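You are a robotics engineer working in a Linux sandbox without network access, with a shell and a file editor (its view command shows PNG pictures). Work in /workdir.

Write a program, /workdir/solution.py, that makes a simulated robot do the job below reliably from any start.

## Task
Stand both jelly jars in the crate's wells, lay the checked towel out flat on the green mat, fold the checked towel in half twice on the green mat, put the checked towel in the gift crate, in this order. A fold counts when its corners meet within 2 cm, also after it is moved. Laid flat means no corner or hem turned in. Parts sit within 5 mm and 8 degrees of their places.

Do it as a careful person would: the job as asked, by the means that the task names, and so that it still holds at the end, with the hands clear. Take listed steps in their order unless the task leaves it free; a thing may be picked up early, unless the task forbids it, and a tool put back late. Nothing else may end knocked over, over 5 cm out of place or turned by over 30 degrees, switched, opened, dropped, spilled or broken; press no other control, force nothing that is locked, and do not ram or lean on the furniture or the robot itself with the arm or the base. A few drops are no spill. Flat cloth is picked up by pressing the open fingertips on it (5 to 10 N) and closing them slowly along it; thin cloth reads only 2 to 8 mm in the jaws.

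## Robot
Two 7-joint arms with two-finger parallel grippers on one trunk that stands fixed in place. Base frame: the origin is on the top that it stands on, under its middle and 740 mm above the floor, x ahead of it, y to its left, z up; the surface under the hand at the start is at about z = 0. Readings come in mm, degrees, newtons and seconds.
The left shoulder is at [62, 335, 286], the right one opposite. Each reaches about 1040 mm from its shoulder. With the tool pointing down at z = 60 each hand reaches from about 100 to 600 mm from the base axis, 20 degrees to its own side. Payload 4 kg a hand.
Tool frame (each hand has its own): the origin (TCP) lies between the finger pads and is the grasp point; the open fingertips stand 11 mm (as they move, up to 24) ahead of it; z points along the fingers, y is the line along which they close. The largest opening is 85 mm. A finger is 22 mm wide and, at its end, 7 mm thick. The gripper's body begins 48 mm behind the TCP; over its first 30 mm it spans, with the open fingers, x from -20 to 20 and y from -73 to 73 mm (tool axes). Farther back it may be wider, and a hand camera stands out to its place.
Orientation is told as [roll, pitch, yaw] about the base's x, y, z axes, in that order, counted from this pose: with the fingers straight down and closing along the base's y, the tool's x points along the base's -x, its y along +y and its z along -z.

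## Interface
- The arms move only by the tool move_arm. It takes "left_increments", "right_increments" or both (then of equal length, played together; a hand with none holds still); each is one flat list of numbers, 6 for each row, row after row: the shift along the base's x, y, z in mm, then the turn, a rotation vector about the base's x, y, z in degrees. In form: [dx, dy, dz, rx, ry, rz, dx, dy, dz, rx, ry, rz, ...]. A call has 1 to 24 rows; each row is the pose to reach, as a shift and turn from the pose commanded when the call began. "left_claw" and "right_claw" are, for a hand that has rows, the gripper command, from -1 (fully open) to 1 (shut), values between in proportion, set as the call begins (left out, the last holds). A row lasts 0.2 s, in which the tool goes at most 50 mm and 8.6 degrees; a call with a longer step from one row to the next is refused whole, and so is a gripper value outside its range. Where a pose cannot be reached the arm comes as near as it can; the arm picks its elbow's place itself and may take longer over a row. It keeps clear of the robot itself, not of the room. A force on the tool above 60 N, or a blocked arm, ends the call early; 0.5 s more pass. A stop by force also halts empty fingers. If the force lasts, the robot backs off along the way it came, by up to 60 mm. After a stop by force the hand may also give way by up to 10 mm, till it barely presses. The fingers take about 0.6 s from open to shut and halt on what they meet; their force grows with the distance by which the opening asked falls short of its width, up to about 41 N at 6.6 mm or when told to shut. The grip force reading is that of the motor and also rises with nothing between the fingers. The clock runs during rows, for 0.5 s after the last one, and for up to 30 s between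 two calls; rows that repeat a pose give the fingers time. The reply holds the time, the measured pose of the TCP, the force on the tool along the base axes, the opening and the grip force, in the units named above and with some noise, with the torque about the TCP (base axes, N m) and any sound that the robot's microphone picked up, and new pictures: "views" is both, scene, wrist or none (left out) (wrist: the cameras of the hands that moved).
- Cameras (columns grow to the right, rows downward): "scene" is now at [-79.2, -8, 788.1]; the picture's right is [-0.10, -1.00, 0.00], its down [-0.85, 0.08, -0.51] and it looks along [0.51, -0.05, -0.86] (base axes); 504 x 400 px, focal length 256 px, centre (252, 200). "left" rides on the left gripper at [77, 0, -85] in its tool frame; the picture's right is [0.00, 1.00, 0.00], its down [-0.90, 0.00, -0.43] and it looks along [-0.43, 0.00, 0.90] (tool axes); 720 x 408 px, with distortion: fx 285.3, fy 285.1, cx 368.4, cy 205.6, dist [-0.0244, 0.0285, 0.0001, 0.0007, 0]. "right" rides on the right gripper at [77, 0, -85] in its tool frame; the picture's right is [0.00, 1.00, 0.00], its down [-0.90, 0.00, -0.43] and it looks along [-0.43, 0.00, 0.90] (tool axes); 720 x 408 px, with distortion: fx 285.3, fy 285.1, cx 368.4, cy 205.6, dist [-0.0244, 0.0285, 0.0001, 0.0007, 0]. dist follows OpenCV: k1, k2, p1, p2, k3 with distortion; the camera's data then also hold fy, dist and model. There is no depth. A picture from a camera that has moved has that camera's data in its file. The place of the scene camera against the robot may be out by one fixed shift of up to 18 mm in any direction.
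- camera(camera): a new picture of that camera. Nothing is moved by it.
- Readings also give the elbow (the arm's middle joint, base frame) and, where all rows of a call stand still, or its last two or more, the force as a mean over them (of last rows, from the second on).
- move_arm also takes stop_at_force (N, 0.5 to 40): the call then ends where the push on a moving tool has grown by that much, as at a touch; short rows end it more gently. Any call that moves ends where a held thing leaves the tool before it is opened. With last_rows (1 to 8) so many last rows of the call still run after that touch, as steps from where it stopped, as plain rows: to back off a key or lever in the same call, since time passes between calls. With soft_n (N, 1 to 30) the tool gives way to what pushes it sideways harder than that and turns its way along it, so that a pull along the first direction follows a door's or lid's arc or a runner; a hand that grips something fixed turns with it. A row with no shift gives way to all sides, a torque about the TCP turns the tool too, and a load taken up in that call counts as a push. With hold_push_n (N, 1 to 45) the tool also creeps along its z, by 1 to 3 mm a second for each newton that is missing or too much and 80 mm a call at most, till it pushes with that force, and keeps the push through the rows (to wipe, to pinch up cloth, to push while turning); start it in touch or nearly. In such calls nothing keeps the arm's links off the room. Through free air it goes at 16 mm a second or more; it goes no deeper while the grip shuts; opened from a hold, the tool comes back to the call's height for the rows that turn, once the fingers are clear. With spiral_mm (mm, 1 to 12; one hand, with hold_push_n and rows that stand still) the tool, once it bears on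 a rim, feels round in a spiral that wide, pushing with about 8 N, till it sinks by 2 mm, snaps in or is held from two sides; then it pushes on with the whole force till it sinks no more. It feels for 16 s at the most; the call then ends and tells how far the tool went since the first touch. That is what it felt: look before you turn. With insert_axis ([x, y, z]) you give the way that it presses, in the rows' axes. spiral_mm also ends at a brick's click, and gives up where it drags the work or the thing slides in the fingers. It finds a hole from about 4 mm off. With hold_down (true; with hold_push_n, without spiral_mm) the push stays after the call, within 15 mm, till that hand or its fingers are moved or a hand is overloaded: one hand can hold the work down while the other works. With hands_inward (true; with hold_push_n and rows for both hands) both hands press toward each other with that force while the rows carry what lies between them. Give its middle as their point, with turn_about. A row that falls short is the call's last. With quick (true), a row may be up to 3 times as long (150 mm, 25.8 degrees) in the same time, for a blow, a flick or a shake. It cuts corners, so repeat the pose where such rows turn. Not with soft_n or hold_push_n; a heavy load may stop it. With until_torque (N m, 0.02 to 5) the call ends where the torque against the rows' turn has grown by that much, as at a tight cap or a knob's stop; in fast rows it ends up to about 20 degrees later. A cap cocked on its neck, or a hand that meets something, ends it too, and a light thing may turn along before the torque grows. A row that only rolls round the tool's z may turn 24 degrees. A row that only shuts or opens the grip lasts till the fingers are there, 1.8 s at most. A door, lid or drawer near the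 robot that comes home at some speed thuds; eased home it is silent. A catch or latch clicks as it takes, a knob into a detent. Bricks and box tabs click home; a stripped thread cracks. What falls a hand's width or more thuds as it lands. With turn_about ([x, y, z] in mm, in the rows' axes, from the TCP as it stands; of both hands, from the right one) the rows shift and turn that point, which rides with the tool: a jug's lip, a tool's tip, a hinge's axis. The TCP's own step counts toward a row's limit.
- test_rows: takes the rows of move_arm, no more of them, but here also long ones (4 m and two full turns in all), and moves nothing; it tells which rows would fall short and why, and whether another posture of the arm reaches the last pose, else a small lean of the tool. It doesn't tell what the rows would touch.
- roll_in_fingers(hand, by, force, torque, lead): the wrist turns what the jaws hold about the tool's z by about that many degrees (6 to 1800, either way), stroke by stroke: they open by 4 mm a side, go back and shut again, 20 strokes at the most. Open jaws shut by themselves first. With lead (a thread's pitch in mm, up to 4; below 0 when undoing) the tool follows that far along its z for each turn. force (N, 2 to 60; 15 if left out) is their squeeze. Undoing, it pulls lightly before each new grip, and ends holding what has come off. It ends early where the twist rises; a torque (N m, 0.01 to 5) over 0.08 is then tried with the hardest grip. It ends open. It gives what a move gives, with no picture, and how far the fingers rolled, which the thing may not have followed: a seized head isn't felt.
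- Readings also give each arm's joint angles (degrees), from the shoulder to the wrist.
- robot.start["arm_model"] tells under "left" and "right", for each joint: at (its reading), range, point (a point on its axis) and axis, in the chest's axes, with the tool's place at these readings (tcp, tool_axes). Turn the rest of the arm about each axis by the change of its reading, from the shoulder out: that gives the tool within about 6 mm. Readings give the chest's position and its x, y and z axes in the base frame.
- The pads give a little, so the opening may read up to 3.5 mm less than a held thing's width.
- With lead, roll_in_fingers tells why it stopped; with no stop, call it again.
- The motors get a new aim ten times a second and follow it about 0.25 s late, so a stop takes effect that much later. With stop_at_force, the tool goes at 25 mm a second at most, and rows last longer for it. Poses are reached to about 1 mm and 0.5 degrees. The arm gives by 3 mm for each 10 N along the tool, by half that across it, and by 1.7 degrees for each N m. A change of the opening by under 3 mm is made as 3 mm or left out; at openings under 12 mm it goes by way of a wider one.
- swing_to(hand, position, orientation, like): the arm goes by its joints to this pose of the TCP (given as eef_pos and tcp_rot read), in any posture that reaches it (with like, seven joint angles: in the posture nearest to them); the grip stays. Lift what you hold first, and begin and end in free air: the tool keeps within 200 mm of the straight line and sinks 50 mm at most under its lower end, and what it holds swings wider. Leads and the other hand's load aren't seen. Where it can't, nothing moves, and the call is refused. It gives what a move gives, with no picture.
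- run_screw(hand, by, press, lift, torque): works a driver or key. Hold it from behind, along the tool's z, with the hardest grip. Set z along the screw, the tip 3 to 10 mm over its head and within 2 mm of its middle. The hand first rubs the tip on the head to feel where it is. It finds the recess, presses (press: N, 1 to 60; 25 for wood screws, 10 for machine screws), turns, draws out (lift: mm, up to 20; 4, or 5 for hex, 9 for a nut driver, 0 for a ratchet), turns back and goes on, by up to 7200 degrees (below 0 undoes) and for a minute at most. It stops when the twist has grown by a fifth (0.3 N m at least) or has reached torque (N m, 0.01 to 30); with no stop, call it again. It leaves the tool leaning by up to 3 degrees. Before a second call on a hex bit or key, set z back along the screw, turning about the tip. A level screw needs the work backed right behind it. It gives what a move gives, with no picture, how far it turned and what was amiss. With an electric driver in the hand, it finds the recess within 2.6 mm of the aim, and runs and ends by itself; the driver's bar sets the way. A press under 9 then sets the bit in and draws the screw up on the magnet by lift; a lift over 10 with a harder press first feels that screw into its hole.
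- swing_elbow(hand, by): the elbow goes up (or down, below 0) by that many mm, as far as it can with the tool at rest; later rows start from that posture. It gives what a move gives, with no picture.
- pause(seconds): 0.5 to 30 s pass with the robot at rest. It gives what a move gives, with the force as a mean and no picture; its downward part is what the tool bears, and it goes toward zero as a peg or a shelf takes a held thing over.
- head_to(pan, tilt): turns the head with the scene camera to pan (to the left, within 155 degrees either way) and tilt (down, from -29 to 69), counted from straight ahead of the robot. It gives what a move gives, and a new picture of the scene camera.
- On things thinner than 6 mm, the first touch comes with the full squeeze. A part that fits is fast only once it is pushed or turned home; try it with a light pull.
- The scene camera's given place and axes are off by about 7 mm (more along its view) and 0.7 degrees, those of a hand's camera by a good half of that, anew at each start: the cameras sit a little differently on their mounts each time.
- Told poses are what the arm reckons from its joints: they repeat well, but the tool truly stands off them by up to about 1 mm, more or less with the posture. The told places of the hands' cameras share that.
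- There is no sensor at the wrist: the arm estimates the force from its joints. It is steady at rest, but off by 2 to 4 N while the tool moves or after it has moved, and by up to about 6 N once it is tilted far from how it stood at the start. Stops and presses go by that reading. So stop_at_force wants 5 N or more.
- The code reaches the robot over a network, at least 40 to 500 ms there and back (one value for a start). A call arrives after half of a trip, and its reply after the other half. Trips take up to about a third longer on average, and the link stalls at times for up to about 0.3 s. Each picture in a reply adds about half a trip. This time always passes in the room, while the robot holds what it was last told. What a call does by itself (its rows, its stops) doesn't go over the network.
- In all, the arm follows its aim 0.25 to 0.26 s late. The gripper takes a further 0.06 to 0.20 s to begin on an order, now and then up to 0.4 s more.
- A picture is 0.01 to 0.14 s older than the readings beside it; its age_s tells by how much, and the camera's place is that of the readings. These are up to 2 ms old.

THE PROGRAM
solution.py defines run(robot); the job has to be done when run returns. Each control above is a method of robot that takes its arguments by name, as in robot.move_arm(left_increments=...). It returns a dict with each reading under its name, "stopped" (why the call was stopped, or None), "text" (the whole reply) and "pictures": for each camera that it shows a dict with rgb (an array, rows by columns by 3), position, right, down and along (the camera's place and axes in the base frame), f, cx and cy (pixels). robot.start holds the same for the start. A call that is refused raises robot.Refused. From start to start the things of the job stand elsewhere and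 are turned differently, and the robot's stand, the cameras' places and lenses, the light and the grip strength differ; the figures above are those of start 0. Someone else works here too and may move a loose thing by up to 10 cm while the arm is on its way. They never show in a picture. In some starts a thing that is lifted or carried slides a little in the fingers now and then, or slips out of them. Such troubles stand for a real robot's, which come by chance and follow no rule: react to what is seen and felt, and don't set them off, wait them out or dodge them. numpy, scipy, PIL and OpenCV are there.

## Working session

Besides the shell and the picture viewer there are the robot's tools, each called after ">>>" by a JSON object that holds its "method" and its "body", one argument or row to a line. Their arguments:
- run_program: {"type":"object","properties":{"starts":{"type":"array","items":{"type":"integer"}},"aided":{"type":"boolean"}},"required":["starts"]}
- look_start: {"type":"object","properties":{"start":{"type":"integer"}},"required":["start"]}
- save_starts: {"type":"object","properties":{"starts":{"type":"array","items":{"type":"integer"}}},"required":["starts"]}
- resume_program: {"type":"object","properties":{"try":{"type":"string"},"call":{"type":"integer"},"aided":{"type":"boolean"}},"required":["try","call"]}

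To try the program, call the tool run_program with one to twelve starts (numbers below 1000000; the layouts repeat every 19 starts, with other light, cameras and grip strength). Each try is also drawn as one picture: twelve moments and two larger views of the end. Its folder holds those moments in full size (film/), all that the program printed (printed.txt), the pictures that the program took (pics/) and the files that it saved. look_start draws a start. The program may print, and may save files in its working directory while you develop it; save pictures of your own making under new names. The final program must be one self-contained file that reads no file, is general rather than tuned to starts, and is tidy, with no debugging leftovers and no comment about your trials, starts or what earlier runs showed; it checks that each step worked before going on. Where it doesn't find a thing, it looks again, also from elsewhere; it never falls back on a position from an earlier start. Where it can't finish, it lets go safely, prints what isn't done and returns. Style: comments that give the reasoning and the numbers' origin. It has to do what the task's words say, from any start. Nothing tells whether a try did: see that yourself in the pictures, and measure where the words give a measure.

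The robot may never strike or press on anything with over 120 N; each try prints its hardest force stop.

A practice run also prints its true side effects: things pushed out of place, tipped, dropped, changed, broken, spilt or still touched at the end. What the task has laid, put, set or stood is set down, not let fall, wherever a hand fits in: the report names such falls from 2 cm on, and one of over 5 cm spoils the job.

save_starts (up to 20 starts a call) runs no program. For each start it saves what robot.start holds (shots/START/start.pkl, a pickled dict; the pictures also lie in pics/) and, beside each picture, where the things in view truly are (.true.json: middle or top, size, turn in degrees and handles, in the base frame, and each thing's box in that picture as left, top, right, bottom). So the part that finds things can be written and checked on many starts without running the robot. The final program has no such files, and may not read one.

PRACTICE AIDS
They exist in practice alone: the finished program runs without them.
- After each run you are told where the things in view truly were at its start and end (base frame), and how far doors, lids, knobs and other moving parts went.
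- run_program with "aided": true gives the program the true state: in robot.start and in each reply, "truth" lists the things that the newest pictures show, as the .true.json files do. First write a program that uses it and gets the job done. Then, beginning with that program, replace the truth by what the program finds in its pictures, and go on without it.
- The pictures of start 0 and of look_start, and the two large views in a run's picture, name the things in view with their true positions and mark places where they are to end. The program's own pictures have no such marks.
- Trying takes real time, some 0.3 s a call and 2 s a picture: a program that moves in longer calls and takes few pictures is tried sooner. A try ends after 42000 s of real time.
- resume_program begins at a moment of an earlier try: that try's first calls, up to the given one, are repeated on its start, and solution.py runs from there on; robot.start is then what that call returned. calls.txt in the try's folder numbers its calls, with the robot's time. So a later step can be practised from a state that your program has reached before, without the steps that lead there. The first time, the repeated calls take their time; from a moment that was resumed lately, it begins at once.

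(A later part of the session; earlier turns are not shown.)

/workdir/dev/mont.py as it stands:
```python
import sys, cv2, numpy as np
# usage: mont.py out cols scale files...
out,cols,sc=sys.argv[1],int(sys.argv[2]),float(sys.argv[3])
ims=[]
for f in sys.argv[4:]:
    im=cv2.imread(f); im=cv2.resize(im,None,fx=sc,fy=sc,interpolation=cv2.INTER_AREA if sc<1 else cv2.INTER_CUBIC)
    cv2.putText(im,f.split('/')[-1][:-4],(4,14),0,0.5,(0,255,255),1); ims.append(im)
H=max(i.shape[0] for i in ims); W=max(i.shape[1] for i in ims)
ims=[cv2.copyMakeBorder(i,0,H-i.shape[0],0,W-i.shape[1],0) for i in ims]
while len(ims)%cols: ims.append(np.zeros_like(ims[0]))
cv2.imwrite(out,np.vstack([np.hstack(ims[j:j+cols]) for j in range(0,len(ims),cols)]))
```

```bash
cd /workdir; r=$(ls runs | tail -1); cut -c1-280 runs/$r/log.txt | sed -E 's/ q\[[^]]*\]//g; s/\{[^}]*\}//'
```

```text
TOWEL 0 area 0.49 open 0.5 top 19.0 own [[447, -39, 3], [451, -41, 9], [451, -472, 5], [444, -471, 3]] d03 432 d12 431 d01 7 d23 7 dmax 433
1 park.swing t 216.2  
2 test every row is in reach
3 fold_across t 221.6   l:[ 339.8 -255.4   59.6   -0.9   -0.    -0.1] F[0.5, -0.6, -0.8] w51.1 r:[ 472.2 -256.3   50.    -0.4   28.    -0.2] F[-2.2, 0.4, 0.5] w51.1
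       open 0.5 top 19.0 own [[447, -39, 3], [451, -41, 9], [451, -472, 5], [444, -471, 3]] d03 432 d12 431 d01 7 d23 7 dmax 433
4 fold_across t 222.8   l:[ 339.8 -254.6    8.1   -0.4   -0.1    0.1] F[-0.5, -0.6, 0.8] w51.1
5 fold_across.press t 224.6   l:[ 340.2 -254.3    0.3   -0.4   -0.1    0.1] F[0.4, 0.7, 7.7] w51.6
6 fold_across t 230.9   l:[ 341.4 -255.1    4.    -0.6   -0.2    0.1] F[-0.5, 1.8, 7.9] w8.4
7 fold_across t 232.8   l:[ 329.8 -255.6    3.7   -0.1   -0.5    0.4] F[3.7, -0.7, 6.3] w2.9 r:[ 472.4 -256.3   50.7   -0.5   27.9   -0.2] F[-2.3, 0.3, 0.5] w51.1
       open 0.48 top 23.0 own [[436, -46, 8], [440, -59, 9], [440, -455, 5], [437, -468, 3]] d03 422 d12 396 d01 14 d23 13 dmax 422
NOTE hem [ 460.6 -256.3] [-6.8 -7.  -7.3 -9.4 -9.4 -9.4] [ True  True  True  True  True  True]
8 fold_across t 234.3   r:[ 438.9 -257.     8.7   -0.5   27.9   -0.2] F[0.1, 0.8, 1.5] w51.1
9 fold_across.press t 236.1   r:[ 437.7 -256.2    6.5   -0.5   27.7   -0.4] F[1.4, -0.6, 7.6] w51.6
       open 0.48 top 24.0 own [[436, -46, 8], [440, -59, 9], [440, -455, 5], [437, -468, 3]] d03 422 d12 396 d01 14 d23 13 dmax 422
10 fold_across t 240.2   r:[ 437.3 -254.2    9.3   -0.3   28.    -0.4] F[-1.2, 3.3, 9.7] w2.9
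       open 0.45 top 38.0 own [[446, -55, 7], [457, -80, 8], [465, -429, 4], [450, -454, 3]] d03 399 d12 349 d01 27 d23 29 dmax 399
11 fold_across t 241.3   l:[ 324.7 -254.3   22.6   -0.3   -0.1    0.1] F[0.0, 0.6, -0.4] w2.4 r:[ 435.6 -257.    23.7   -0.6   28.    -0.1] F[-1.2, 1.5, -1.3] w2.4
       open 0.46 top 52.0 own [[446, -56, 5], [457, -82, 7], [465, -428, 4], [450, -453, 3]] d03 397 d12 346 d01 28 d23 29 dmax 397
12 fold_across t 244.2   l:[ 324.4 -309.3  216.5    0.1   -3.2    7.2] F[1.8, 1.0, 0.0] w2.4 r:[ 435.7 -310.1  216.8   -0.1   28.     0.1] F[-1.8, 2.4, 1.2] w2.4
       open 0.11 top 245.0 own [[329, -233, 3], [453, -317, 36], [459, -321, 36], [332, -311, 3]] d03 78 d12 7 d01 153 d23 132 dmax 160
13 fold_across t 248.0   l:[324.7 -79.2  16.1   0.6   0.2   0.4] F[-0.1, -0.8, 1.0] w2.4 r:[435.3 -80.3  16.3   0.4  28.1   0.6] F[-1.7, 0.7, 1.0] w2.4
       open 0.29 top 49.0 own [[328, -225, 5], [458, -217, 3], [472, -251, 3], [308, -304, 3]] d03 82 d12 37 d01 130 d23 172 dmax 173
14 fold_across.release t 249.1   l:[324.4 -71.   15.9   0.6   0.2   0.4] F[0.2, 0.7, 0.4] w36.5 r:[435.9 -73.3  16.4   0.3  28.1   0.4] F[-1.6, 0.4, 0.2] w36.5
15 fold_across.release t 250.9   l:[324.3 -71.3 140.5   0.6   0.2   0.4] F[0.0, 0.3, -0.7] w36.5 r:[435.1 -72.6 139.9   0.4  28.1   0.5] F[-0.7, 0.4, -0.8] w36.5
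       open 0.32 top 48.0 own [[328, -225, 5], [458, -217, 3], [472, -251, 3], [309, -304, 3]] d03 81 d12 37 d01 130 d23 171 dmax 173
16 test every row is in reach
17 look_at_towel.look t 255.5   l:[420.1 150.6 259.4  89.8  -0.   -0.3] F[0.0, 0.8, 0.7] w85.2 r:[ 533.1 -170.2  209.    -0.1   26.    -0. ] F[-1.9, 1.3, 0.5] w85.2
18 test every row is in reach
19 look_at_towel.look t 257.8   l:[420.3 149.6 260.3  89.8   0.1   0.2] F[-0.3, 0.2, 0.7] w85.2 r:[ 478.7 -179.2  246.9   -0.1   26.    -0. ] F[-0.4, 0.4, -0.9] w85.2
20 park.swing t 261.6  
TOWEL 20 area 0.31 open 0.32 top 48.0 own [[328, -225, 5], [458, -217, 3], [472, -251, 3], [309, -304, 3]] d03 81 d12 37 d01 130 d23 171 dmax 173
NOTE quad [[245.0, -295.0], [474.0, -250.0], [442.0, -38.0], [303.0, -64.0]] sides [232.7 214.  142.  238.1] lacking [8.7 3.1 5.8 1.1] area 1.235
21 stow t 264.6   l:[429.8 520.1 299.8  90.2  -0.   -0. ] F[-0.4, -0.8, 0.7] w85.2
22 test every row is in reach
23 stow.straddle t 269.8   r:[374.8 -64.4  70.1  10.6  -1.    6.8] F[-0.9, -0.3, 1.1] w44.4
24 stow.straddle t 270.8   r:[375.2 -64.8   9.3  10.6  -1.4   6.5] F[-0.4, 0.7, 1.5] w44.4
25 straddle.press t 272.5   r:[374.8 -64.2   3.   10.6  -1.4   6. ] F[-1.5, 1.9, 9.8] w45.6
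       open 0.32 top 48.0 own [[328, -225, 5], [458, -217, 3], [472, -251, 3], [309, -304, 3]] d03 81 d12 37 d01 130 d23 171 dmax 173
26 stow.straddle t 273.6   r:[375.4 -65.3   4.9  10.6  -1.4   6.9] F[-2.0, 6.4, 10.7] w36.0
27 stow.straddle t 274.6   r:[377.5 -76.1   5.1  10.6  -1.5   7.9] F[-2.9, 6.5, 8.0] w24.7
28 stow.straddle t 275.5   r:[378.1 -80.1   4.8  10.3  -1.3   7.3] F[-1.7, 5.5, 8.0] w13.2
29 stow.straddle t 277.4   r:[379.5 -86.4   4.1  10.6  -1.3   7.8] F[-2.2, 5.9, 9.3] w2.4
       open 0.3 top 49.0 own [[328, -225, 4], [458, -217, 3], [473, -252, 3], [309, -304, 3]] d03 81 d12 38 d01 130 d23 172 dmax 173
30 stow.straddle t 278.5   r:[379.9 -89.7  24.6  10.5  -1.3   8. ] F[-1.6, 0.0, 0.2] w1.9
       open 0.29 top 49.0 own [[328, -225, 4], [458, -217, 3], [473, -252, 3], [309, -304, 3]] d03 81 d12 38 d01 130 d23 172 dmax 173
31 stow t 281.6   r:[ 402.  -211.4  256.6   10.6   -1.5    7.4] F[-0.6, 1.8, -0.9] w1.9
       open 0.13 top 273.0 own [[321, -226, 3], [449, -193, 58], [470, -246, 66], [357, -293, 3]] d03 76 d12 58 d01 143 d23 138 dmax 163
32 stow t 286.2   r:[128.4 136.6 211.3 -90.    0.   -0.2] F[0.7, 0.1, 1.9] w1.9
       open 0.15 top 228.0 own [[97, 285, 3], [122, 89, 41], [99, 99, 14], [75, 156, 7]] d03 131 d12 37 d01 201 d23 62 dmax 201
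33 stow t 289.9   r:[348.7 134.9  22.6 -90.    0.1   0. ] F[-1.3, -0.2, 1.0] w1.9
       open 0.32 top 60.0 own [[125, 266, 1], [180, 79, 6], [169, 45, 6], [128, 189, 4]] d03 77 d12 36 d01 195 d23 150 dmax 225
34 stow.release t 291.0   r:[356.7 135.1  22.5 -90.    0.1   0. ] F[-1.3, 1.6, 1.8] w36.0
35 stow.release t 292.5   r:[356.3 135.  141.  -89.9   0.   -0.1] F[0.0, 2.3, -0.5] w36.0
       open 0.34 top 59.0 own [[125, 266, 1], [180, 79, 6], [169, 44, 6], [125, 189, 3]] d03 77 d12 37 d01 195 d23 152 dmax 226
36 stow.look t 295.0   r:[303.   30.1 214.7 -90.2  -0.1 -14.9] F[0.4, 1.9, 1.0] w85.2
       open 0.34 top 59.0 own [[125, 266, 1], [180, 79, 6], [169, 44, 6], [125, 189, 3]] d03 77 d12 37 d01 195 d23 152 dmax 226
```

```bash
cd /workdir && r=runs/040_start7; python3 dev/mont.py view/a.png 2 1 $r/p003*right.png $r/p007*right.png $r/p009*right.png $r/p010*right.png $r/p011*right.png $r/p011*left.png
```

```text
(no output)
```

View /workdir/view/a.png

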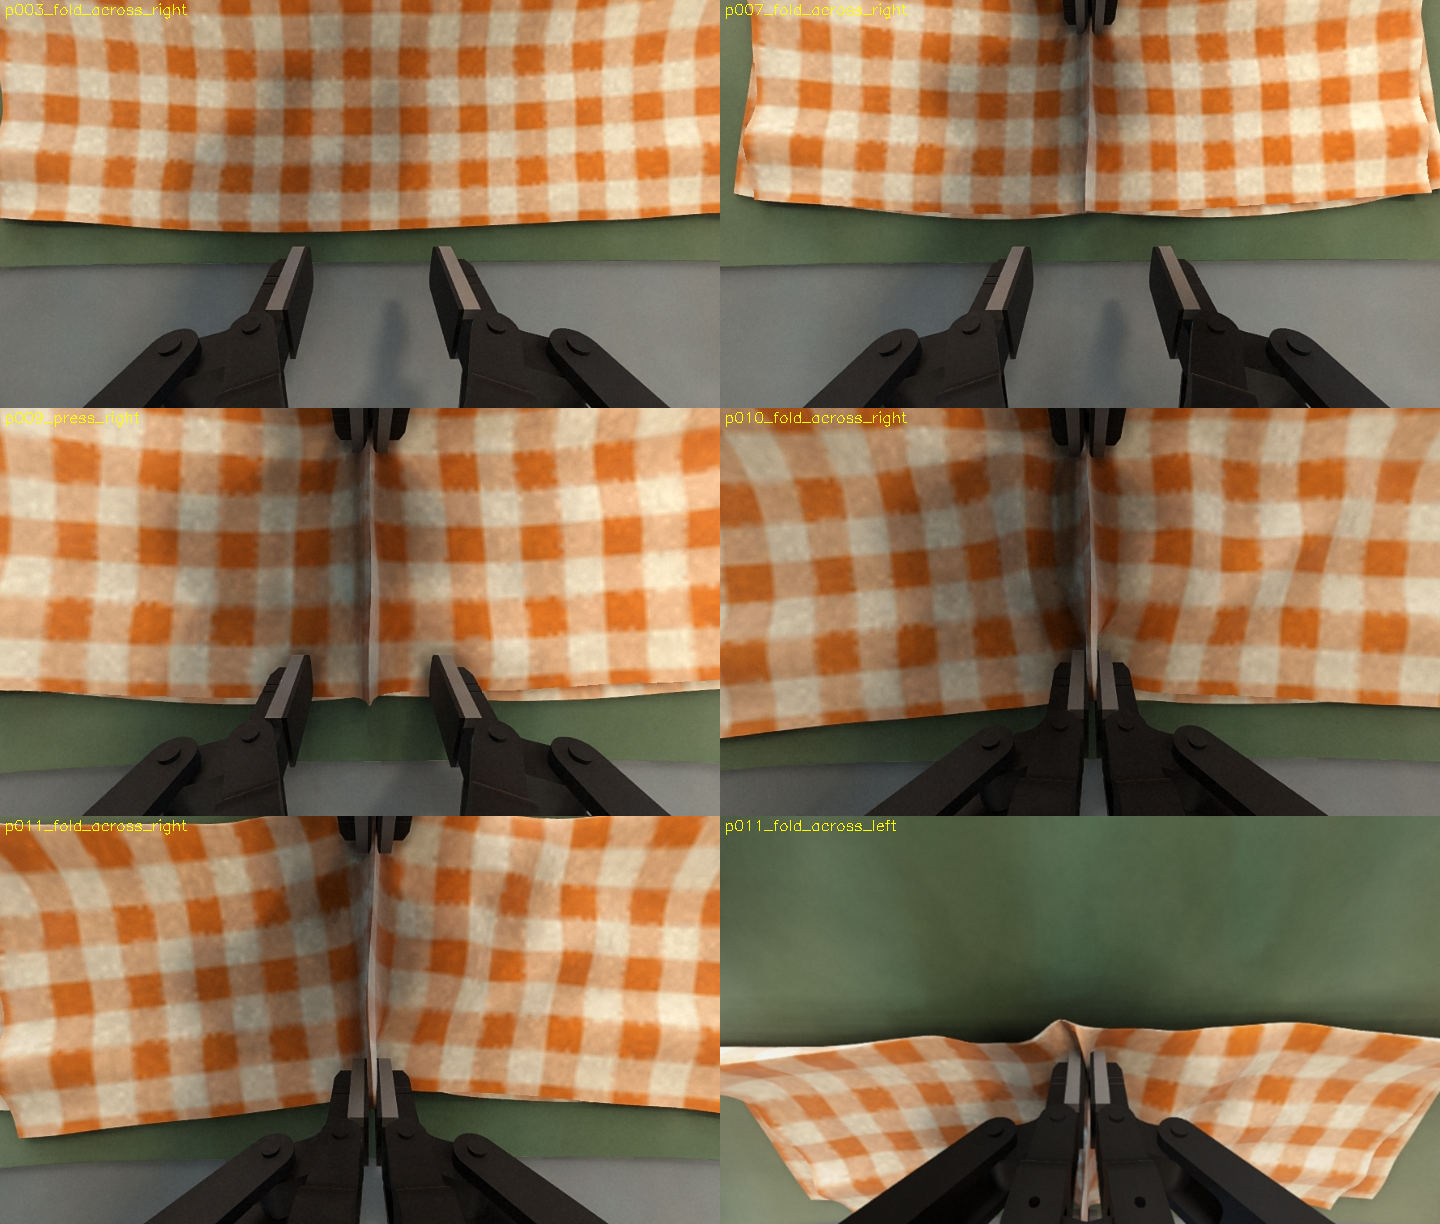

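```bash
cd /workdir && for r in 037_start7 037_start3 037_start4 037_start18; do echo $r; grep -E "straddle|stow" runs/$r/log.txt | sed -E 's/ q\[[^]]*\]//g; s/\{[^}]*\}//' | awk '{print}' | grep -oE "^[0-9]+ [a-z.]+| w[0-9.]+" | tr '\n' ' ' | cut -c1-600; echo; done; head -50 dev/x8.py dev/x9.py dev/x10.py | cut -c1-220 | head -120
```

```text
037_start7
83 stow.straddle  w52.3  w52.1 84 stow.straddle  w52.3  w52.1 85 stow.straddle  w52.3  w52.1 86 stow.straddle  w53.3  w52.1 87 stow.straddle  w41.5  w40.1 88 stow.straddle  w27.1  w28.8 89 stow.straddle  w14.9  w15.1 90 stow.straddle  w7.2  w5.3 91 stow.straddle  w4.3  w2.9 92 stow.stow  w4.3  w2.9 93 stow.stow  w4.1  w2.9 94 stow.stow  w4.1  w2.9 95 stow.stow  w4.3  w2.9 96 stow.release  w36.5  w35.5 97 stow.release  w36.0  w35.5 98 stow.look  w85.2  w85.2 

037_start3
86 stow.straddle  w52.4  w52.1 87 stow.straddle  w52.4  w52.1 88 stow.straddle  w52.4  w52.1 89 stow.straddle  w52.7  w53.6 90 stow.straddle  w40.0  w42.8 91 stow.straddle  w28.8  w26.0 92 stow.straddle  w17.1  w16.4 93 stow.straddle  w11.5  w10.8 94 stow.straddle  w9.3  w9.9 95 stow.stow  w9.3  w9.6 96 stow.stow  w8.7  w3.1 97 stow.stow  w8.7  w3.1 98 stow.stow  w9.3  w3.1 99 stow.release  w36.0  w36.0 100 stow.release  w36.0  w36.0 101 stow.look  w85.2  w85.2 

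037_start4
119 stow.straddle  w52.4  w52.4 120 stow.straddle  w52.4  w52.4 121 stow.straddle  w52.4  w52.4 122 stow.straddle  w52.4  w52.7 123 stow.straddle  w41.2  w39.6 124 stow.straddle  w26.5  w28.4 125 stow.straddle  w16.7  w14.8 126 stow.straddle  w12.8  w3.6 127 stow.straddle  w12.1  w2.3 128 stow.stow  w12.4  w2.3 129 stow.stow  w12.4  w2.3 130 stow.stow  w12.4  w2.3 131 stow.stow  w12.4  w2.3 132 stow.release  w36.4  w36.4 133 stow.release  w36.4  w36.4 134 stow.look  w85.1  w85.1 

037_start18
104 stow.straddle  w52.5  w52.5 105 stow.straddle  w52.5  w52.5 106 stow.straddle  w52.5  w52.5 107 stow.straddle  w53.3  w54.0 108 stow.straddle  w39.2  w40.0 109 stow.straddle  w27.4  w26.3 110 stow.straddle  w14.8  w15.5 111 stow.straddle  w4.8  w12.6 112 stow.straddle  w4.1  w11.5 113 stow.stow  w4.1  w11.1 114 stow.stow  w4.1  w2.2 115 stow.stow  w4.1  w2.2 116 stow.stow  w4.1  w2.2 117 stow.release  w35.9  w36.3 118 stow.release  w35.9  w36.3 119 stow.look  w85.1  w85.1 

==> dev/x8.py <==
NOMINAL = {"left": [45, 40, 60, 95, -35, 80, 100], "right": [-45, 40, -70, 95, 35, 80, 100]}
def tidy(self, hand):
    r = self.reading
    self.reading = self.robot.swing_to(hand=hand, position=list(r[hand + "_eef_pos"]), orientation=list(r[hand + "_tcp_rot"]), like=NOMINAL[hand])
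    note("tidy", self.reading[hand + "_joint angles"], self.reading[hand + "_elbow"], self.reading["time"])
Arms.tidy = tidy

def pinch2(self, grips, poses, press=7):
    arms = self.arms
    arms.move(arms.over({hand: shifted(pose, z=70) for hand, pose in poses.items()}), {hand: grip.opening for hand, grip in grips.items()})
    arms.move({hand: [touching(poses[hand], V.get("start z", 5))] for hand in grips}, step=35)
    arms.move(dict.fromkeys(grips, []), rest=3, hold_push_n=press, views=DEV_VIEWS)
    g = next(iter(grips.values()))
    count = int(np.ceil((g.opening - 14) / V.get("close step", 12)))
    for part in list(np.linspace(0, 1 - 14 / g.opening, count + 1)[1:]) * bool(g.slide) + [1]:
        arms.move({hand: [shifted(arms.pose(hand), grip.centre + part * grip.slide * grip.inward - arms.pose(hand)[:2])] for hand, grip in grips.items()},
                  {hand: grip.opening * (1 - part) for hand, grip in grips.items()}, rest=1 + 2 * (part == 1), hold_push_n=press, views=DEV_VIEWS)
    arms.move({hand: [shifted(arms.pose(hand), z=28)] for hand in grips}, step=15)
    if not self.holds(grips): raise Setback("the fingers shut on nothing")

def middle_fold(self, grips, yaws, drop, way, ends, press=7):
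    arms = self.arms
    poses = {hand: level_pose(hand, grip.centre, 0, yaws[hand]) for hand, grip in grips.items()}
    pinch2(self, grips, poses, press)
    run = 1.25 * drop
    def at(hand, back, z): return hand_pose(ends[hand] - back * way, z, yaws[hand])
    arms.move({hand: [shifted(poses[hand], z=drop + 15), at(hand, run, drop + 15)] for hand in grips}, step=30, views="both")
    arms.move({hand: [at(hand, 0.65 * run, drop - 45), at(hand, 22, 30), at(hand, 0, V.get("end z", 12))] for hand in grips}, step=25, views="both")
    arms.move({hand: [shifted(arms.pose(hand), 8 * way)] for hand in grips}, dict.fromkeys(grips, 36), rest=1, views=DEV_VIEWS)
    arms.move({hand: [shifted(arms.pose(hand), z=70)] for hand in grips}, step=30)

def fold1(self, towel):
    self.arms.tidy("right")
    nr, fr, fl, nl = towel.quad()
    l, r = (nl + fl) / 2, (nr + fr) / 2
    across = unit(l - r); way = -left_of(across)
    grips = {"left": Grip(l - V["inset"] * across, way, V["open1"], 0), "right": Grip(r + V["inset"] * across, way, V["open1"], 0)}
    half = dist(l, r) / 2 - V["inset"]
    mat = self.bench.mat
    ends = {hand: placed(mat, (150, 8 + SIDE[hand] * half)) for hand in HANDS}
    middle_fold(self, grips, {hand: bearing(way) + 90 * SIDE[hand] for hand in HANDS}, TOWEL_SHORT / 2 - V["open1"] / 2, heading(mat[2]), ends)
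    towel = self.bench.look_at_towel(placed(mat, [(x, y) for x in (-20, 195) for y in (-245, 260)]), 5.0)
    note("towel", towel); self.misfit(towel, (TOWEL_SHORT / 2, TOWEL_LONG))
    return towel

def fold2(self, towel):
    nr, fr, fl, nl = corners = towel.quad()
    along = unit(nl + fl - nr - fr); out = -left_of(along)
    grip = Grip(corners.mean(0) + V["off2"] * out, along, V["open2"], 0)
    mat = self.bench.mat

==> dev/x9.py <==
def tilted(hand, xy, yaw, tilt, prefer=0):
    for lean in sorted(range(-24, 46), key=lambda v: abs(v - prefer)):
        pose = hand_pose(xy, 0, yaw, lean * heading(yaw) + tilt)
        if in_reach(hand, pose): return pose

def check(self, name, paths):
    if not self.arms.can_follow(paths): raise Setback(name + " out of reach")

def foldB1(self, towel):
    arms, mat = self.arms, self.bench.mat
    if abs(arms.reading["right_joint angles"][0]) > 110: arms.tidy("right")
    nr, fr, fl, nl = towel.quad()
    near, far = (nr + nl) / 2, (fr + fl) / 2
    out = unit(far - near); way = left_of(out); w = V["open1"]
    grips = {"left": Grip(near + V["inset"] * out, way, w, 0), "right": Grip(far - V["inset"] * out, way, w, 0)}
    yaws = {"left": bearing(out) + 180, "right": bearing(out) - 180}
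    poses = {hand: tilted(hand, grips[hand].centre, yaws[hand], 0, -V["lean1"]) for hand in HANDS}
    drop = TOWEL_LONG / 2 - w / 2; run = 1.3 * drop
    half = dist(near, far) / 2 - V["inset"]
    def at(hand, back, z): return hand_pose(placed(mat, (25 - SIDE[hand] * half, 218 - back)), z, mat[2] + 180 * SIDE[hand], poses[hand][4:])
    up = {hand: [shifted(poses[hand], z=drop + 15), at(hand, run, drop + 15)] for hand in HANDS}
    down = {hand: [at(hand, 0.68 * run, drop - 45), at(hand, 22, 30), at(hand, 0, 12)] for hand in HANDS}
    check(self, "fold 1", {hand: arms.over(poses)[hand] + up[hand] + down[hand] for hand in HANDS})
    pinch2(self, grips, poses)
    arms.move(up, step=30, views="both"); arms.move(down, step=25, views="both")
    arms.move({hand: [shifted(arms.pose(hand), 8 * way)] for hand in grips}, dict.fromkeys(grips, 36), rest=1)
    arms.move({hand: [shifted(arms.pose(hand), z=70)] for hand in grips}, step=30)
    return lookB1(self)

def lookB1(self):
    arms, mat = self.arms, self.bench.mat
    arms.move(arms.over({"left": self.bench.parked("left")}))
    towel = self.bench.look_at_towel(placed(mat, [(x, y) for x in (-150, 200) for y in (0, 275)]), 5.0)
    note("towel", towel); self.misfit(towel, (TOWEL_SHORT, TOWEL_LONG / 2))
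    return towel

def edge_grips(a, b, inward, w, outside, insets):
    along = unit(b - a); c = w - outside
    return {"right": Grip(a + insets[0] * along + (c - w / 2) * inward, inward, w),
            "left": Grip(b - insets[1] * along + (c - w / 2) * inward, inward, w)}, c

def release(self, grips, direction, wide):
    arms = self.arms
    if V.get("release press"):
        arms.move(dict.fromkeys(grips, []), rest=3, hold_push_n=V["release press"])
    arms.move({hand: [shifted(arms.pose(hand), wide / 2 * direction)] for hand in grips}, dict.fromkeys(grips, wide), step=12, rest=2, views="wrist")
    arms.move({hand: [shifted(arms.pose(hand), z=75)] for hand in grips}, step=25)

def foldB2(self, towel):
    arms, mat = self.arms, self.bench.mat

==> dev/x10.py <==
def straddle(self, grips, yaws, thick, press):
    arms = self.arms
    def at(hand, part, z):
        grip = grips[hand]; w = grip.opening * (1 - part)
        tilt = min(np.degrees(thick / (w + 7)), V["most tilt"] * thick)
        return shifted(tilted(hand, grip.centre + part * grip.slide * grip.inward, yaws[hand], -tilt * grip.inward), z=z)
    arms.move(arms.over({hand: at(hand, 0, 70) for hand in grips}), {hand: grip.opening for hand, grip in grips.items()})
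    arms.move({hand: [at(hand, 0, 8 + thick / 2)] for hand in grips}, step=35)
    arms.move(dict.fromkeys(grips, []), rest=3, hold_push_n=press, views=DEV_VIEWS)
    for part in V["parts"]:
        arms.move({hand: [at(hand, part, arms.pose(hand)[2])] for hand in grips},
                  {hand: grip.opening * (1 - part) for hand, grip in grips.items()}, rest=1 + 2 * (part == 1), hold_push_n=press, views=DEV_VIEWS)
    arms.move({hand: [shifted(arms.pose(hand), z=28)] for hand in grips}, step=15)
    if not self.holds(grips): raise Setback("the fingers shut on nothing")
```

```bash
cd /workdir && grep -l -E "hold_push_n': (1[5-9]|[2-4][0-9])" runs/*/log.txt | head; grep -h -oE "hold_push_n': [0-9]+" runs/*/log.txt | sort | uniq -c; ls runs | sed 's/_start.*//' | uniq -c | tr '\n' ' '; for r in runs/03[2-4]_*; do echo $r; tail -1 $r/printed.txt | cut -c1-200; grep -E "^ +open" $r/log.txt | tail -8 | cut -c1-170; done
```

```text
runs/022_start5/log.txt
    107 hold_push_n': 10
      5 hold_push_n': 12
      2 hold_push_n': 22
      2 hold_push_n': 34
      7 hold_push_n': 4
    454 hold_push_n': 5
      6 hold_push_n': 6
    657 hold_push_n': 7
     72 hold_push_n': 8
     10 hold_push_n': 9
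      1 002       2 003       6 004      12 005      12 006       1 007       1 008       1 009       1 010       1 011       1 012       1 013       1 014       1 015       1 016       1 017       1 018       1 019       1 020       1 021       1 022       1 023       1 024       1 025       1 026       1 027       1 028       1 029       1 030       1 031       1 032       1 033       1 034      12 035      12 036      12 037       1 038       1 039       1 040 runs/032_start5
 | sim 314s wall 13s
runs/033_start5
 | sim 314s wall 6s
runs/034_start5
0.25 | sim 354s wall 435s
       open 0.23 top 35.0 own [[425, -49, 32], [414, -45, 21], [415, -45, 20], [416, -52, 15]] d03 19 d12 1 d01 16 d23 9 dmax 19
       open 0.24 top 49.0 own [[430, -48, 46], [421, -50, 31], [422, -47, 27], [430, -55, 15]] d03 32 d12 5 d01 18 d23 16 dmax 32
       open 0.16 top 200.0 own [[316, -47, 196], [397, -192, 34], [402, -217, 28], [410, -224, 16]] d03 269 d12 26 d01 232 d23 16 dmax 269
       open 0.17 top 199.0 own [[373, 280, 197], [232, 198, 32], [158, 202, 37], [150, 180, 23]] d03 300 d12 74 d01 232 d23 27 dmax 300
       open 0.2 top 126.0 own [[374, 234, 121], [226, 210, 18], [145, 238, 23], [151, 190, 24]] d03 247 d12 86 d01 182 d23 48 dmax 249
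       open 0.22 top 51.0 own [[373, 139, 46], [225, 203, 9], [145, 221, 12], [149, 189, 24]] d03 231 d12 82 d01 165 d23 34 dmax 245
       open 0.25 top 49.0 own [[368, 121, 6], [225, 203, 9], [145, 222, 12], [150, 190, 24]] d03 229 d12 82 d01 165 d23 35 dmax 245
       open 0.25 top 49.0 own [[368, 121, 6], [225, 203, 9], [145, 222, 12], [150, 190, 24]] d03 229 d12 82 d01 165 d23 35 dmax 245
```

```bash
cd /workdir && cat dev/x11.py | cut -c1-200 | head -60; sed -E 's/ q\[[^]]*\]//g' runs/022_start5/log.txt | cut -c1-200 | head -70
```

```text
def hang_and_lay(self, name, centres, poses, goal, turn, drop, opening, press):
    """goal: pose of the crease's middle at the end; its heading is the way of laying."""
    arms = self.arms
    start = np.mean([centres[h] for h in HANDS], 0); way = heading(goal[2])
    def at(hand, middle, part, z):
        pivot = np.r_[0, 0, part * turn]
        return hand_pose(middle + placed(pivot, centres[hand] - start), z, poses[hand][3] + part * turn, placed(pivot, poses[hand][4:]))
    run = V["run"] * drop; first = goal[:2] - run * way
    up = {hand: [at(hand, start, 0, drop + 18)] + [at(hand, start + p * (first - start), p, drop + 18) for p in (.33, .67, 1)] for hand in HANDS}
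    down = {hand: [at(hand, goal[:2] - back * way, 1, z) for back, z in ((0.66 * run, 0.76 * drop), (22, 32), (0, V["end z"]))] for hand in HANDS}
    check(self, name, {hand: arms.over(poses)[hand] + up[hand] + down[hand] for hand in HANDS})
    pinch2(self, {hand: Grip(centres[hand], way, opening, 0) for hand in HANDS}, poses, press)
    arms.move(up, step=28, views="wrist", rest=2); arms.move(down, step=22, views="wrist")
    arms.move({hand: [shifted(arms.pose(hand), 8 * way)] for hand in HANDS}, dict.fromkeys(HANDS, 36), rest=1, views="wrist")
    arms.move({hand: [shifted(arms.pose(hand), z=70)] for hand in HANDS}, step=30)

def foldE1(self, towel):
    arms, mat = self.arms, self.bench.mat
    if abs(arms.reading["right_joint angles"][0]) > 110: arms.tidy("right")
    nr, fr, fl, nl = towel.quad()
    near, far = (nr + nl) / 2, (fr + fl) / 2
    out = unit(far - near); shift = V["shift1"] * left_of(out)
    centres = {"left": near + V["inset"] * out + shift, "right": far - V["inset"] * out + shift}
    poses = {hand: level_pose(hand, centres[hand], 0, bearing(out) + 180 * SIDE[hand]) for hand in HANDS}
    hang_and_lay(self, "fold 1", centres, poses, np.r_[placed(mat, (32, 55)), mat[2] - 90], wrapped(mat[2] - bearing(out)), TOWEL_LONG / 2 - 28, 56, 7)
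    return lookE1(self)

def lookE1(self):
    mat = self.bench.mat
    views = self.bench.look({"left": camera_pose(placed(mat, (32, 150)), 300, 90, 20), "right": hand_pose(placed(mat, (180, -190)), 240, -150)})
    towel = self.bench.towel_in(views["left"], placed(mat, (32, 137)), 4.0)
    note("towel", towel); self.misfit(towel, (TOWEL_SHORT, TOWEL_LONG / 2))
    side = towel.tangent @ heading(mat[2]) < -0.9
    note("E by phase", [round(np.angle(w.mean()) / 2 / np.pi * PERIOD, 1) for w in np.array_split(towel.wave[side], 5)])
    return towel

def foldE2(self, towel):
    arms, mat = self.arms, self.bench.mat
    nr, fr, fl, nl = towel.quad()
    crease, hem = (nr + fr) / 2, (nl + fl) / 2
    out = unit(hem - crease); shift = V["shift2"] * left_of(out)
    def edge(point): return point - towel.depth(point) * unit(np.mean([crease, hem], 0) - point)
    crease, hem = edge(crease), edge(hem)
    centres = {"left": hem - V["hem in"] * out + shift, "right": crease + V["crease in"] * out + shift}
    poses = {"left": tilted("left", centres["left"], bearing(out), 0, V["lean2"]), "right": tilted("right", centres["right"], bearing(out) - 360, 0, V["crease lean"])}
    hang_and_lay(self, "fold 2", centres, poses, np.r_[placed(mat, (68, 218)), mat[2] + 90], wrapped(mat[2] + 180 - bearing(out)), TOWEL_SHORT / 2 - V["open2"] / 2, V["open2"], V["press2"])
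    return lookE2(self)

def lookE2(self):
    mat = self.bench.mat
    views = self.bench.look({"left": camera_pose(placed(mat, (100, 170)), 290, 180, 20), "right": hand_pose(placed(mat, (200, -150)), 240, -180)})
    towel = self.bench.towel_in(views["left"], placed(mat, (68, 170)), 6.0)
    note("towel", towel); self.misfit(towel, (TOWEL_LONG / 2, TOWEL_SHORT / 2))
    if towel.area > 0.29 * 436 * 297: raise Setback("askew")
    self.arms.move({"left": [hand_pose(placed(mat, (200, 400)), 240, 180)]})
    return towel
Cloth.fold_lengthwise, Cloth.fold_across = foldE1, foldE2
TOWEL 0 area 0.51 open 0.52 top 16.0 own [[163, -199, 16], [453, -200, 3], [463, -195, 3], [169, -198, 10]] d03 9 d12 11 d01 290 d23 294 dmax 300
NOTE probe 22 60 1
1 probe t 306.7 {'left_claw': -0.41, 'right_claw': -0.41}  l:[310.5  10.4 108.2 269.8  -0.3   0.2] F[0.5, -0.2, 0.6] w60.0 r:[ 309.4 -187.4  107.6  -90.     0.    -0.2] F[-1.8, 0.1, 0.2] w60.5
2 probe t 308.1 {'left_claw': -0.41, 'right_claw': -0.41}  l:[310.7  10.3  44.9 269.7  -0.2   0.1] F[-0.1, 1.0, 0.1] w60.0 r:[ 309.3 -187.6   44.4  -90.    -0.1   -0.2] F[-1.6, -1.2, 1.2] w60.5
3 probe t 309.1   l:[310.6  10.2   6.7 269.7  -0.2   0. ] F[-0.7, 1.4, 1.3] w60.0 r:[ 310.5 -188.5    6.7  -90.1    0.1    0.3] F[-1.0, 0.0, 0.3] w60.5
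4 probe t 311.4 {'hold_push_n': 22}  l:[311.1   9.6  -1.6 269.9   0.3   0.4] F[-2.3, 3.2, 22.0] w62.0 r:[ 310.6 -187.9   -0.7  -90.    -0.3    0.2] F[-2.0, -4.1, 22.6] w60.8
5 probe t 317.6 {'hold_push_n': 22, 'left_claw': 1.0, 'right_claw': 1.0}  l:[314.1   7.9   4.6 270.2  -0.5   0.7] F[0.1, 2.8, 22.1] w6.5 r:[ 309.  -187.     5.2  -90.    -0.    -0. ] F[-6.4, 2.4, 21.6
6 probe t 319.5   l:[310.7  10.4  25.  270.2  -0.   -0. ] F[0.8, 0.4, -2.0] w2.0 r:[ 310.2 -187.9   28.9  -90.3    0.     0.1] F[-0.4, 1.4, -0.9] w2.5
       open 0.47 top 46.0 own [[188, -200, 11], [434, -194, 4], [458, -186, 3], [173, -189, 14]] d03 19 d12 25 d01 246 d23 285 dmax 285
7 probe t 320.4   l:[309.8   9.8   9.  269.7  -0.   -0. ] F[-0.3, 0.5, 1.5] w2.0 r:[ 310.2 -187.9    8.4  -89.8   -0.1    0.1] F[-0.2, -0.8, 1.6] w2.5
8 probe t 321.8 {'hold_push_n': 6}  l:[309.8  10.3   6.7 269.7  -0.1   0.1] F[-1.1, 0.2, 4.4] w2.0 r:[ 310.4 -187.9    5.6  -89.8   -0.1    0.1] F[0.1, -1.3, 3.8] w2.5
9 probe t 323.9 {'hold_push_n': 6, 'left_claw': -0.74, 'right_claw': -0.74}  l:[309.9  10.4   0.8 269.8  -0.1   0.1] F[-0.6, 0.5, 0.7] w74.0 r:[ 310.5 -187.8   -0.2  -89.8   -0.1    0.2] F[-1.1, -0.5,
       open 0.48 top 33.0 own [[187, -201, 9], [449, -189, 4], [458, -186, 3], [173, -189, 14]] d03 19 d12 10 d01 262 d23 285 dmax 285
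NOTE probe 4 85 1
10 probe t 325.3 {'left_claw': -1.0, 'right_claw': -1.0}  l:[310.7  10.3  30.1 269.8  -0.1   0.1] F[-1.1, -0.2, -0.1] w85.2 r:[ 309.6 -188.4   29.8  -90.    -0.1   -0.1] F[-2.0, 0.2, -0.4] w85.2
11 probe t 326.3   l:[311.   10.   -1.7 269.7  -0.   -0.6] F[-0.8, 0.1, 1.0] w85.2 r:[ 310.2 -187.3   -0.8  -90.1    0.4   -0.1] F[-2.4, 0.6, 4.5] w85.2
12 probe t 327.9 {'hold_push_n': 4}  l:[310.5  10.3  -5.5 269.8  -0.   -0.5] F[-1.7, 0.7, 1.5] w85.2 r:[ 310.4 -187.3   -0.5  -90.1    0.1   -0.1] F[-1.6, 0.1, 0.3] w85.2
13 probe t 334.1 {'hold_push_n': 4, 'left_claw': 1.0, 'right_claw': 1.0}  l:[309.6   8.8   4.8 269.6   0.4   0.1] F[-1.4, -1.6, 4.3] w4.0 r:[ 310.9 -187.8    6.9  -90.3   -0.1   -0.2] F[-3.2, -2.3, 4.
14 probe t 335.3   l:[310.3  10.3  33.4 269.7   0.3  -0.1] F[0.2, 0.1, -1.6] w3.2 r:[ 309.7 -187.1   33.6  -90.2    0.2   -0.2] F[-0.4, -1.2, -1.5] w2.8
       open 0.41 top 64.0 own [[190, -181, 10], [397, -195, 3], [455, -175, 3], [175, -169, 14]] d03 20 d12 61 d01 208 d23 280 dmax 280
15 probe t 336.5   l:[310.4  10.4  10.1 270.2  -0.2  -0.1] F[-0.3, -0.7, 1.5] w3.2 r:[ 311.3 -186.6   14.   -90.1   -0.2    0. ] F[-4.2, 0.4, 18.6] w3.2
16 probe t 337.9 {'hold_push_n': 6}  l:[310.3   9.9   9.  270.2  -0.2  -0. ] F[-1.2, 0.3, 4.3] w2.5 r:[ 311.1 -186.9   15.2  -90.3   -0.1    0.2] F[-1.4, -0.2, 5.1] w3.2
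17 probe t 339.9 {'hold_push_n': 6, 'left_claw': -1.0, 'right_claw': -1.0}  l:[310.4  10.3  -1.4 270.2  -0.1  -0.1] F[-1.3, -0.6, 0.1] w85.2 r:[ 310.9 -188.1    9.8  -89.9   -0.     0.1] F[0.2, -0.2, 
       open 0.42 top 41.0 own [[189, -184, 9], [399, -197, 3], [455, -176, 3], [174, -169, 14]] d03 22 d12 60 d01 210 d23 281 dmax 281
NOTE probe 10 60 8
18 probe t 341.3 {'left_claw': -0.41, 'right_claw': -0.41}  l:[310.3  10.2  29.8 270.1  -0.1   0.1] F[-0.5, -1.4, -0.6] w60.5 r:[ 309.9 -188.    30.4  -89.9   -0.1    0.1] F[-1.6, 0.2, -0.9] w60.0
19 probe t 342.1   l:[310.9  10.8   7.1 269.7  -0.   -0.2] F[-0.5, 1.0, 0.1] w60.5 r:[ 310.4 -187.3    6.4  -90.4    0.     0.1] F[-1.2, 0.0, -0.9] w60.0
20 probe t 344.3 {'hold_push_n': 10}  l:[311.   10.1  -0.5 269.6   0.2   0.3] F[0.6, -0.1, 4.9] w60.5 r:[ 311.2 -187.3    0.3  -90.4   -0.4    0.1] F[-0.6, -0.4, 12.0] w60.8
21 probe t 345.3 {'hold_push_n': 10, 'left_claw': -0.24, 'right_claw': -0.24}  l:[311.2   9.6   1.  269.7   0.2   0.2] F[-0.8, 0.8, 11.4] w52.5 r:[ 313.2 -187.2    2.3  -90.5   -0.5   -0.1] F[-1.0, 0.
22 probe t 346.8 {'hold_push_n': 10, 'left_claw': -0.06, 'right_claw': -0.06}  l:[311.2   9.4   2.6 269.7   0.3  -0. ] F[-1.5, 1.2, 9.8] w42.5 r:[ 313.  -187.1    3.7  -90.6   -0.6   -0.3] F[1.8, -0.4
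23 probe t 347.8 {'hold_push_n': 10, 'left_claw': 0.12, 'right_claw': 0.12}  l:[309.7   9.2   3.3 269.6   0.3   0.1] F[-3.1, 1.5, 12.2] w36.0 r:[ 313.9 -186.7    4.4  -90.7   -0.7    0. ] F[3.3, -1.3,
24 probe t 348.8 {'hold_push_n': 10, 'left_claw': 0.29, 'right_claw': 0.29}  l:[311.3   8.9   3.9 269.5   0.3   0.4] F[-1.6, 1.4, 9.7] w29.2 r:[ 313.7 -186.8    5.4  -90.2   -0.4   -0.2] F[2.7, 0.8, 1
25 probe t 349.8 {'hold_push_n': 10, 'left_claw': 0.47, 'right_claw': 0.47}  l:[309.7   8.9   4.4 269.5   0.3   0.2] F[-2.3, 1.8, 10.9] w20.0 r:[ 313.4 -186.5    5.8  -90.2   -0.5   -0.4] F[1.3, 1.8, 
26 probe t 351.3 {'hold_push_n': 10, 'left_claw': 0.65, 'right_claw': 0.65}  l:[310.6   9.    4.8 269.7   0.    0.2] F[-2.8, 0.0, 10.1] w14.0 r:[ 313.  -186.5    6.2  -90.3   -0.6   -0.4] F[2.2, 1.0, 
27 probe t 352.8 {'hold_push_n': 10, 'left_claw': 0.82, 'right_claw': 0.82}  l:[311.3   9.2   4.6 269.7   0.1   0.1] F[-0.9, -0.7, 8.9] w5.2 r:[ 313.3 -186.6    6.2  -90.4   -0.2   -0.2] F[1.5, 0.3, 8
28 probe t 359.0 {'hold_push_n': 10, 'left_claw': 1.0, 'right_claw': 1.0}  l:[311.3   9.2   4.5 269.7   0.1  -0. ] F[-1.0, 1.0, 11.6] w5.2 r:[ 313.2 -186.6    6.1  -90.4   -0.2   -0.2] F[0.5, 0.6, 9.9
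29 probe t 360.8   l:[310.1  10.7  30.7 269.7   0.1  -0.2] F[-1.7, 0.3, -1.3] w2.0 r:[ 309.8 -187.8   30.8  -90.3    0.2   -0.1] F[-1.5, -0.9, 0.2] w3.2
       open 0.41 top 66.0 own [[206, -191, 10], [376, -203, 3], [452, -177, 3], [176, -169, 13]] d03 37 d12 80 d01 171 d23 276 dmax 276
30 probe t 361.9   l:[311.2   9.9  10.5 269.7  -0.   -0. ] F[-2.0, -0.2, 3.3] w2.0 r:[ 311.3 -188.5    9.8  -90.4    0.     0.5] F[-2.2, -0.2, 4.4] w3.2
31 probe t 363.4 {'hold_push_n': 6}  l:[311.5   9.8   9.3 269.8  -0.1   0.3] F[-1.5, 0.2, 4.7] w2.0 r:[ 310.7 -188.7    8.4  -90.4    0.     0.5] F[-2.9, -0.3, 4.9] w3.2
32 probe t 365.4 {'hold_push_n': 6, 'left_claw': -0.74, 'right_claw': -0.74}  l:[310.2  10.7   0.  269.9  -0.1   0.2] F[-1.4, 0.0, -0.2] w74.0 r:[ 310.8 -188.     5.5  -90.    -0.     0.2] F[-2.0, 0.2
       open 0.41 top 43.0 own [[209, -197, 8], [392, -198, 3], [453, -177, 3], [175, -169, 13]] d03 44 d12 65 d01 183 d23 278 dmax 278
NOTE probe 34 85 1
33 probe t 366.8 {'left_claw': -1.0, 'right_claw': -1.0}  l:[310.8  10.5  30.1 270.    0.   -0.4] F[-0.8, -0.1, -1.1] w85.2 r:[ 310.4 -187.7   29.5  -90.1    0.     0.1] F[-2.2, 1.3, -1.4] w85.2
34 probe t 367.8   l:[310.6  10.   -1.7 270.   -0.    0.1] F[-2.7, -0.5, -0.8] w85.2 r:[ 310.3 -187.5   -1.3  -90.     0.1    0.1] F[-2.7, 0.2, 0.0] w85.2
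35 probe t 369.4 {'hold_push_n': 34}  l:[311.7   9.7  -9.1 270.    0.4   0.9] F[-4.9, 6.3, 33.8] w86.0 r:[ 309.5 -187.4   -8.1  -90.1    0.1   -0.6] F[-2.8, 0.0, 32.9] w85.5
36 probe t 375.6 {'hold_push_n': 34, 'left_claw': 1.0, 'right_claw': 1.0}  l:[312.3   7.9 -29.5 270.   -0.    1.1] F[-3.2, 3.6, 35.6] w72.8 r:[ 306.  -186.7    5.   -89.9    0.2   -0.1] F[-10.3, 0.7, 
37 probe t 377.2  STOP stopped in row 5 (left hand): the held thing left the tool;  l:[310.6   9.8  19.5 270.   -0.    0.1] F[-0.3, 0.2, -1.6] w0.0 r:[ 309.6 -188.    26.2  -90.2   -0.1    0. ] F[-0.9
       open 0.37 top 64.0 own [[213, -194, 8], [347, -201, 3], [459, -170, 3], [185, -165, 14]] d03 41 d12 116 d01 134 d23 274 dmax 274
PRINT Not done: stopped in row 5 (left hand): the held thing left the tool; the commanded pose is now the measured one
38 let_go t 378.2   r:[ 309.7 -188.    26.2  -90.3   -0.1    0. ] F[-0.9, 0.6, -0.5] w4.5
39 let_go t 379.8 {'right_claw': -0.06}  r:[ 309.7 -188.    26.   -90.3   -0.1    0. ] F[-0.7, 0.5, -0.1] w45.2
40 let_go t 381.0   l:[310.5   9.9 140.6 270.   -0.1   0.3] F[-1.1, -0.1, -1.9] w0.0 r:[ 309.5 -188.   140.3  -90.3   -0.3    0. ] F[-2.0, 1.3, 0.5] w45.2
```

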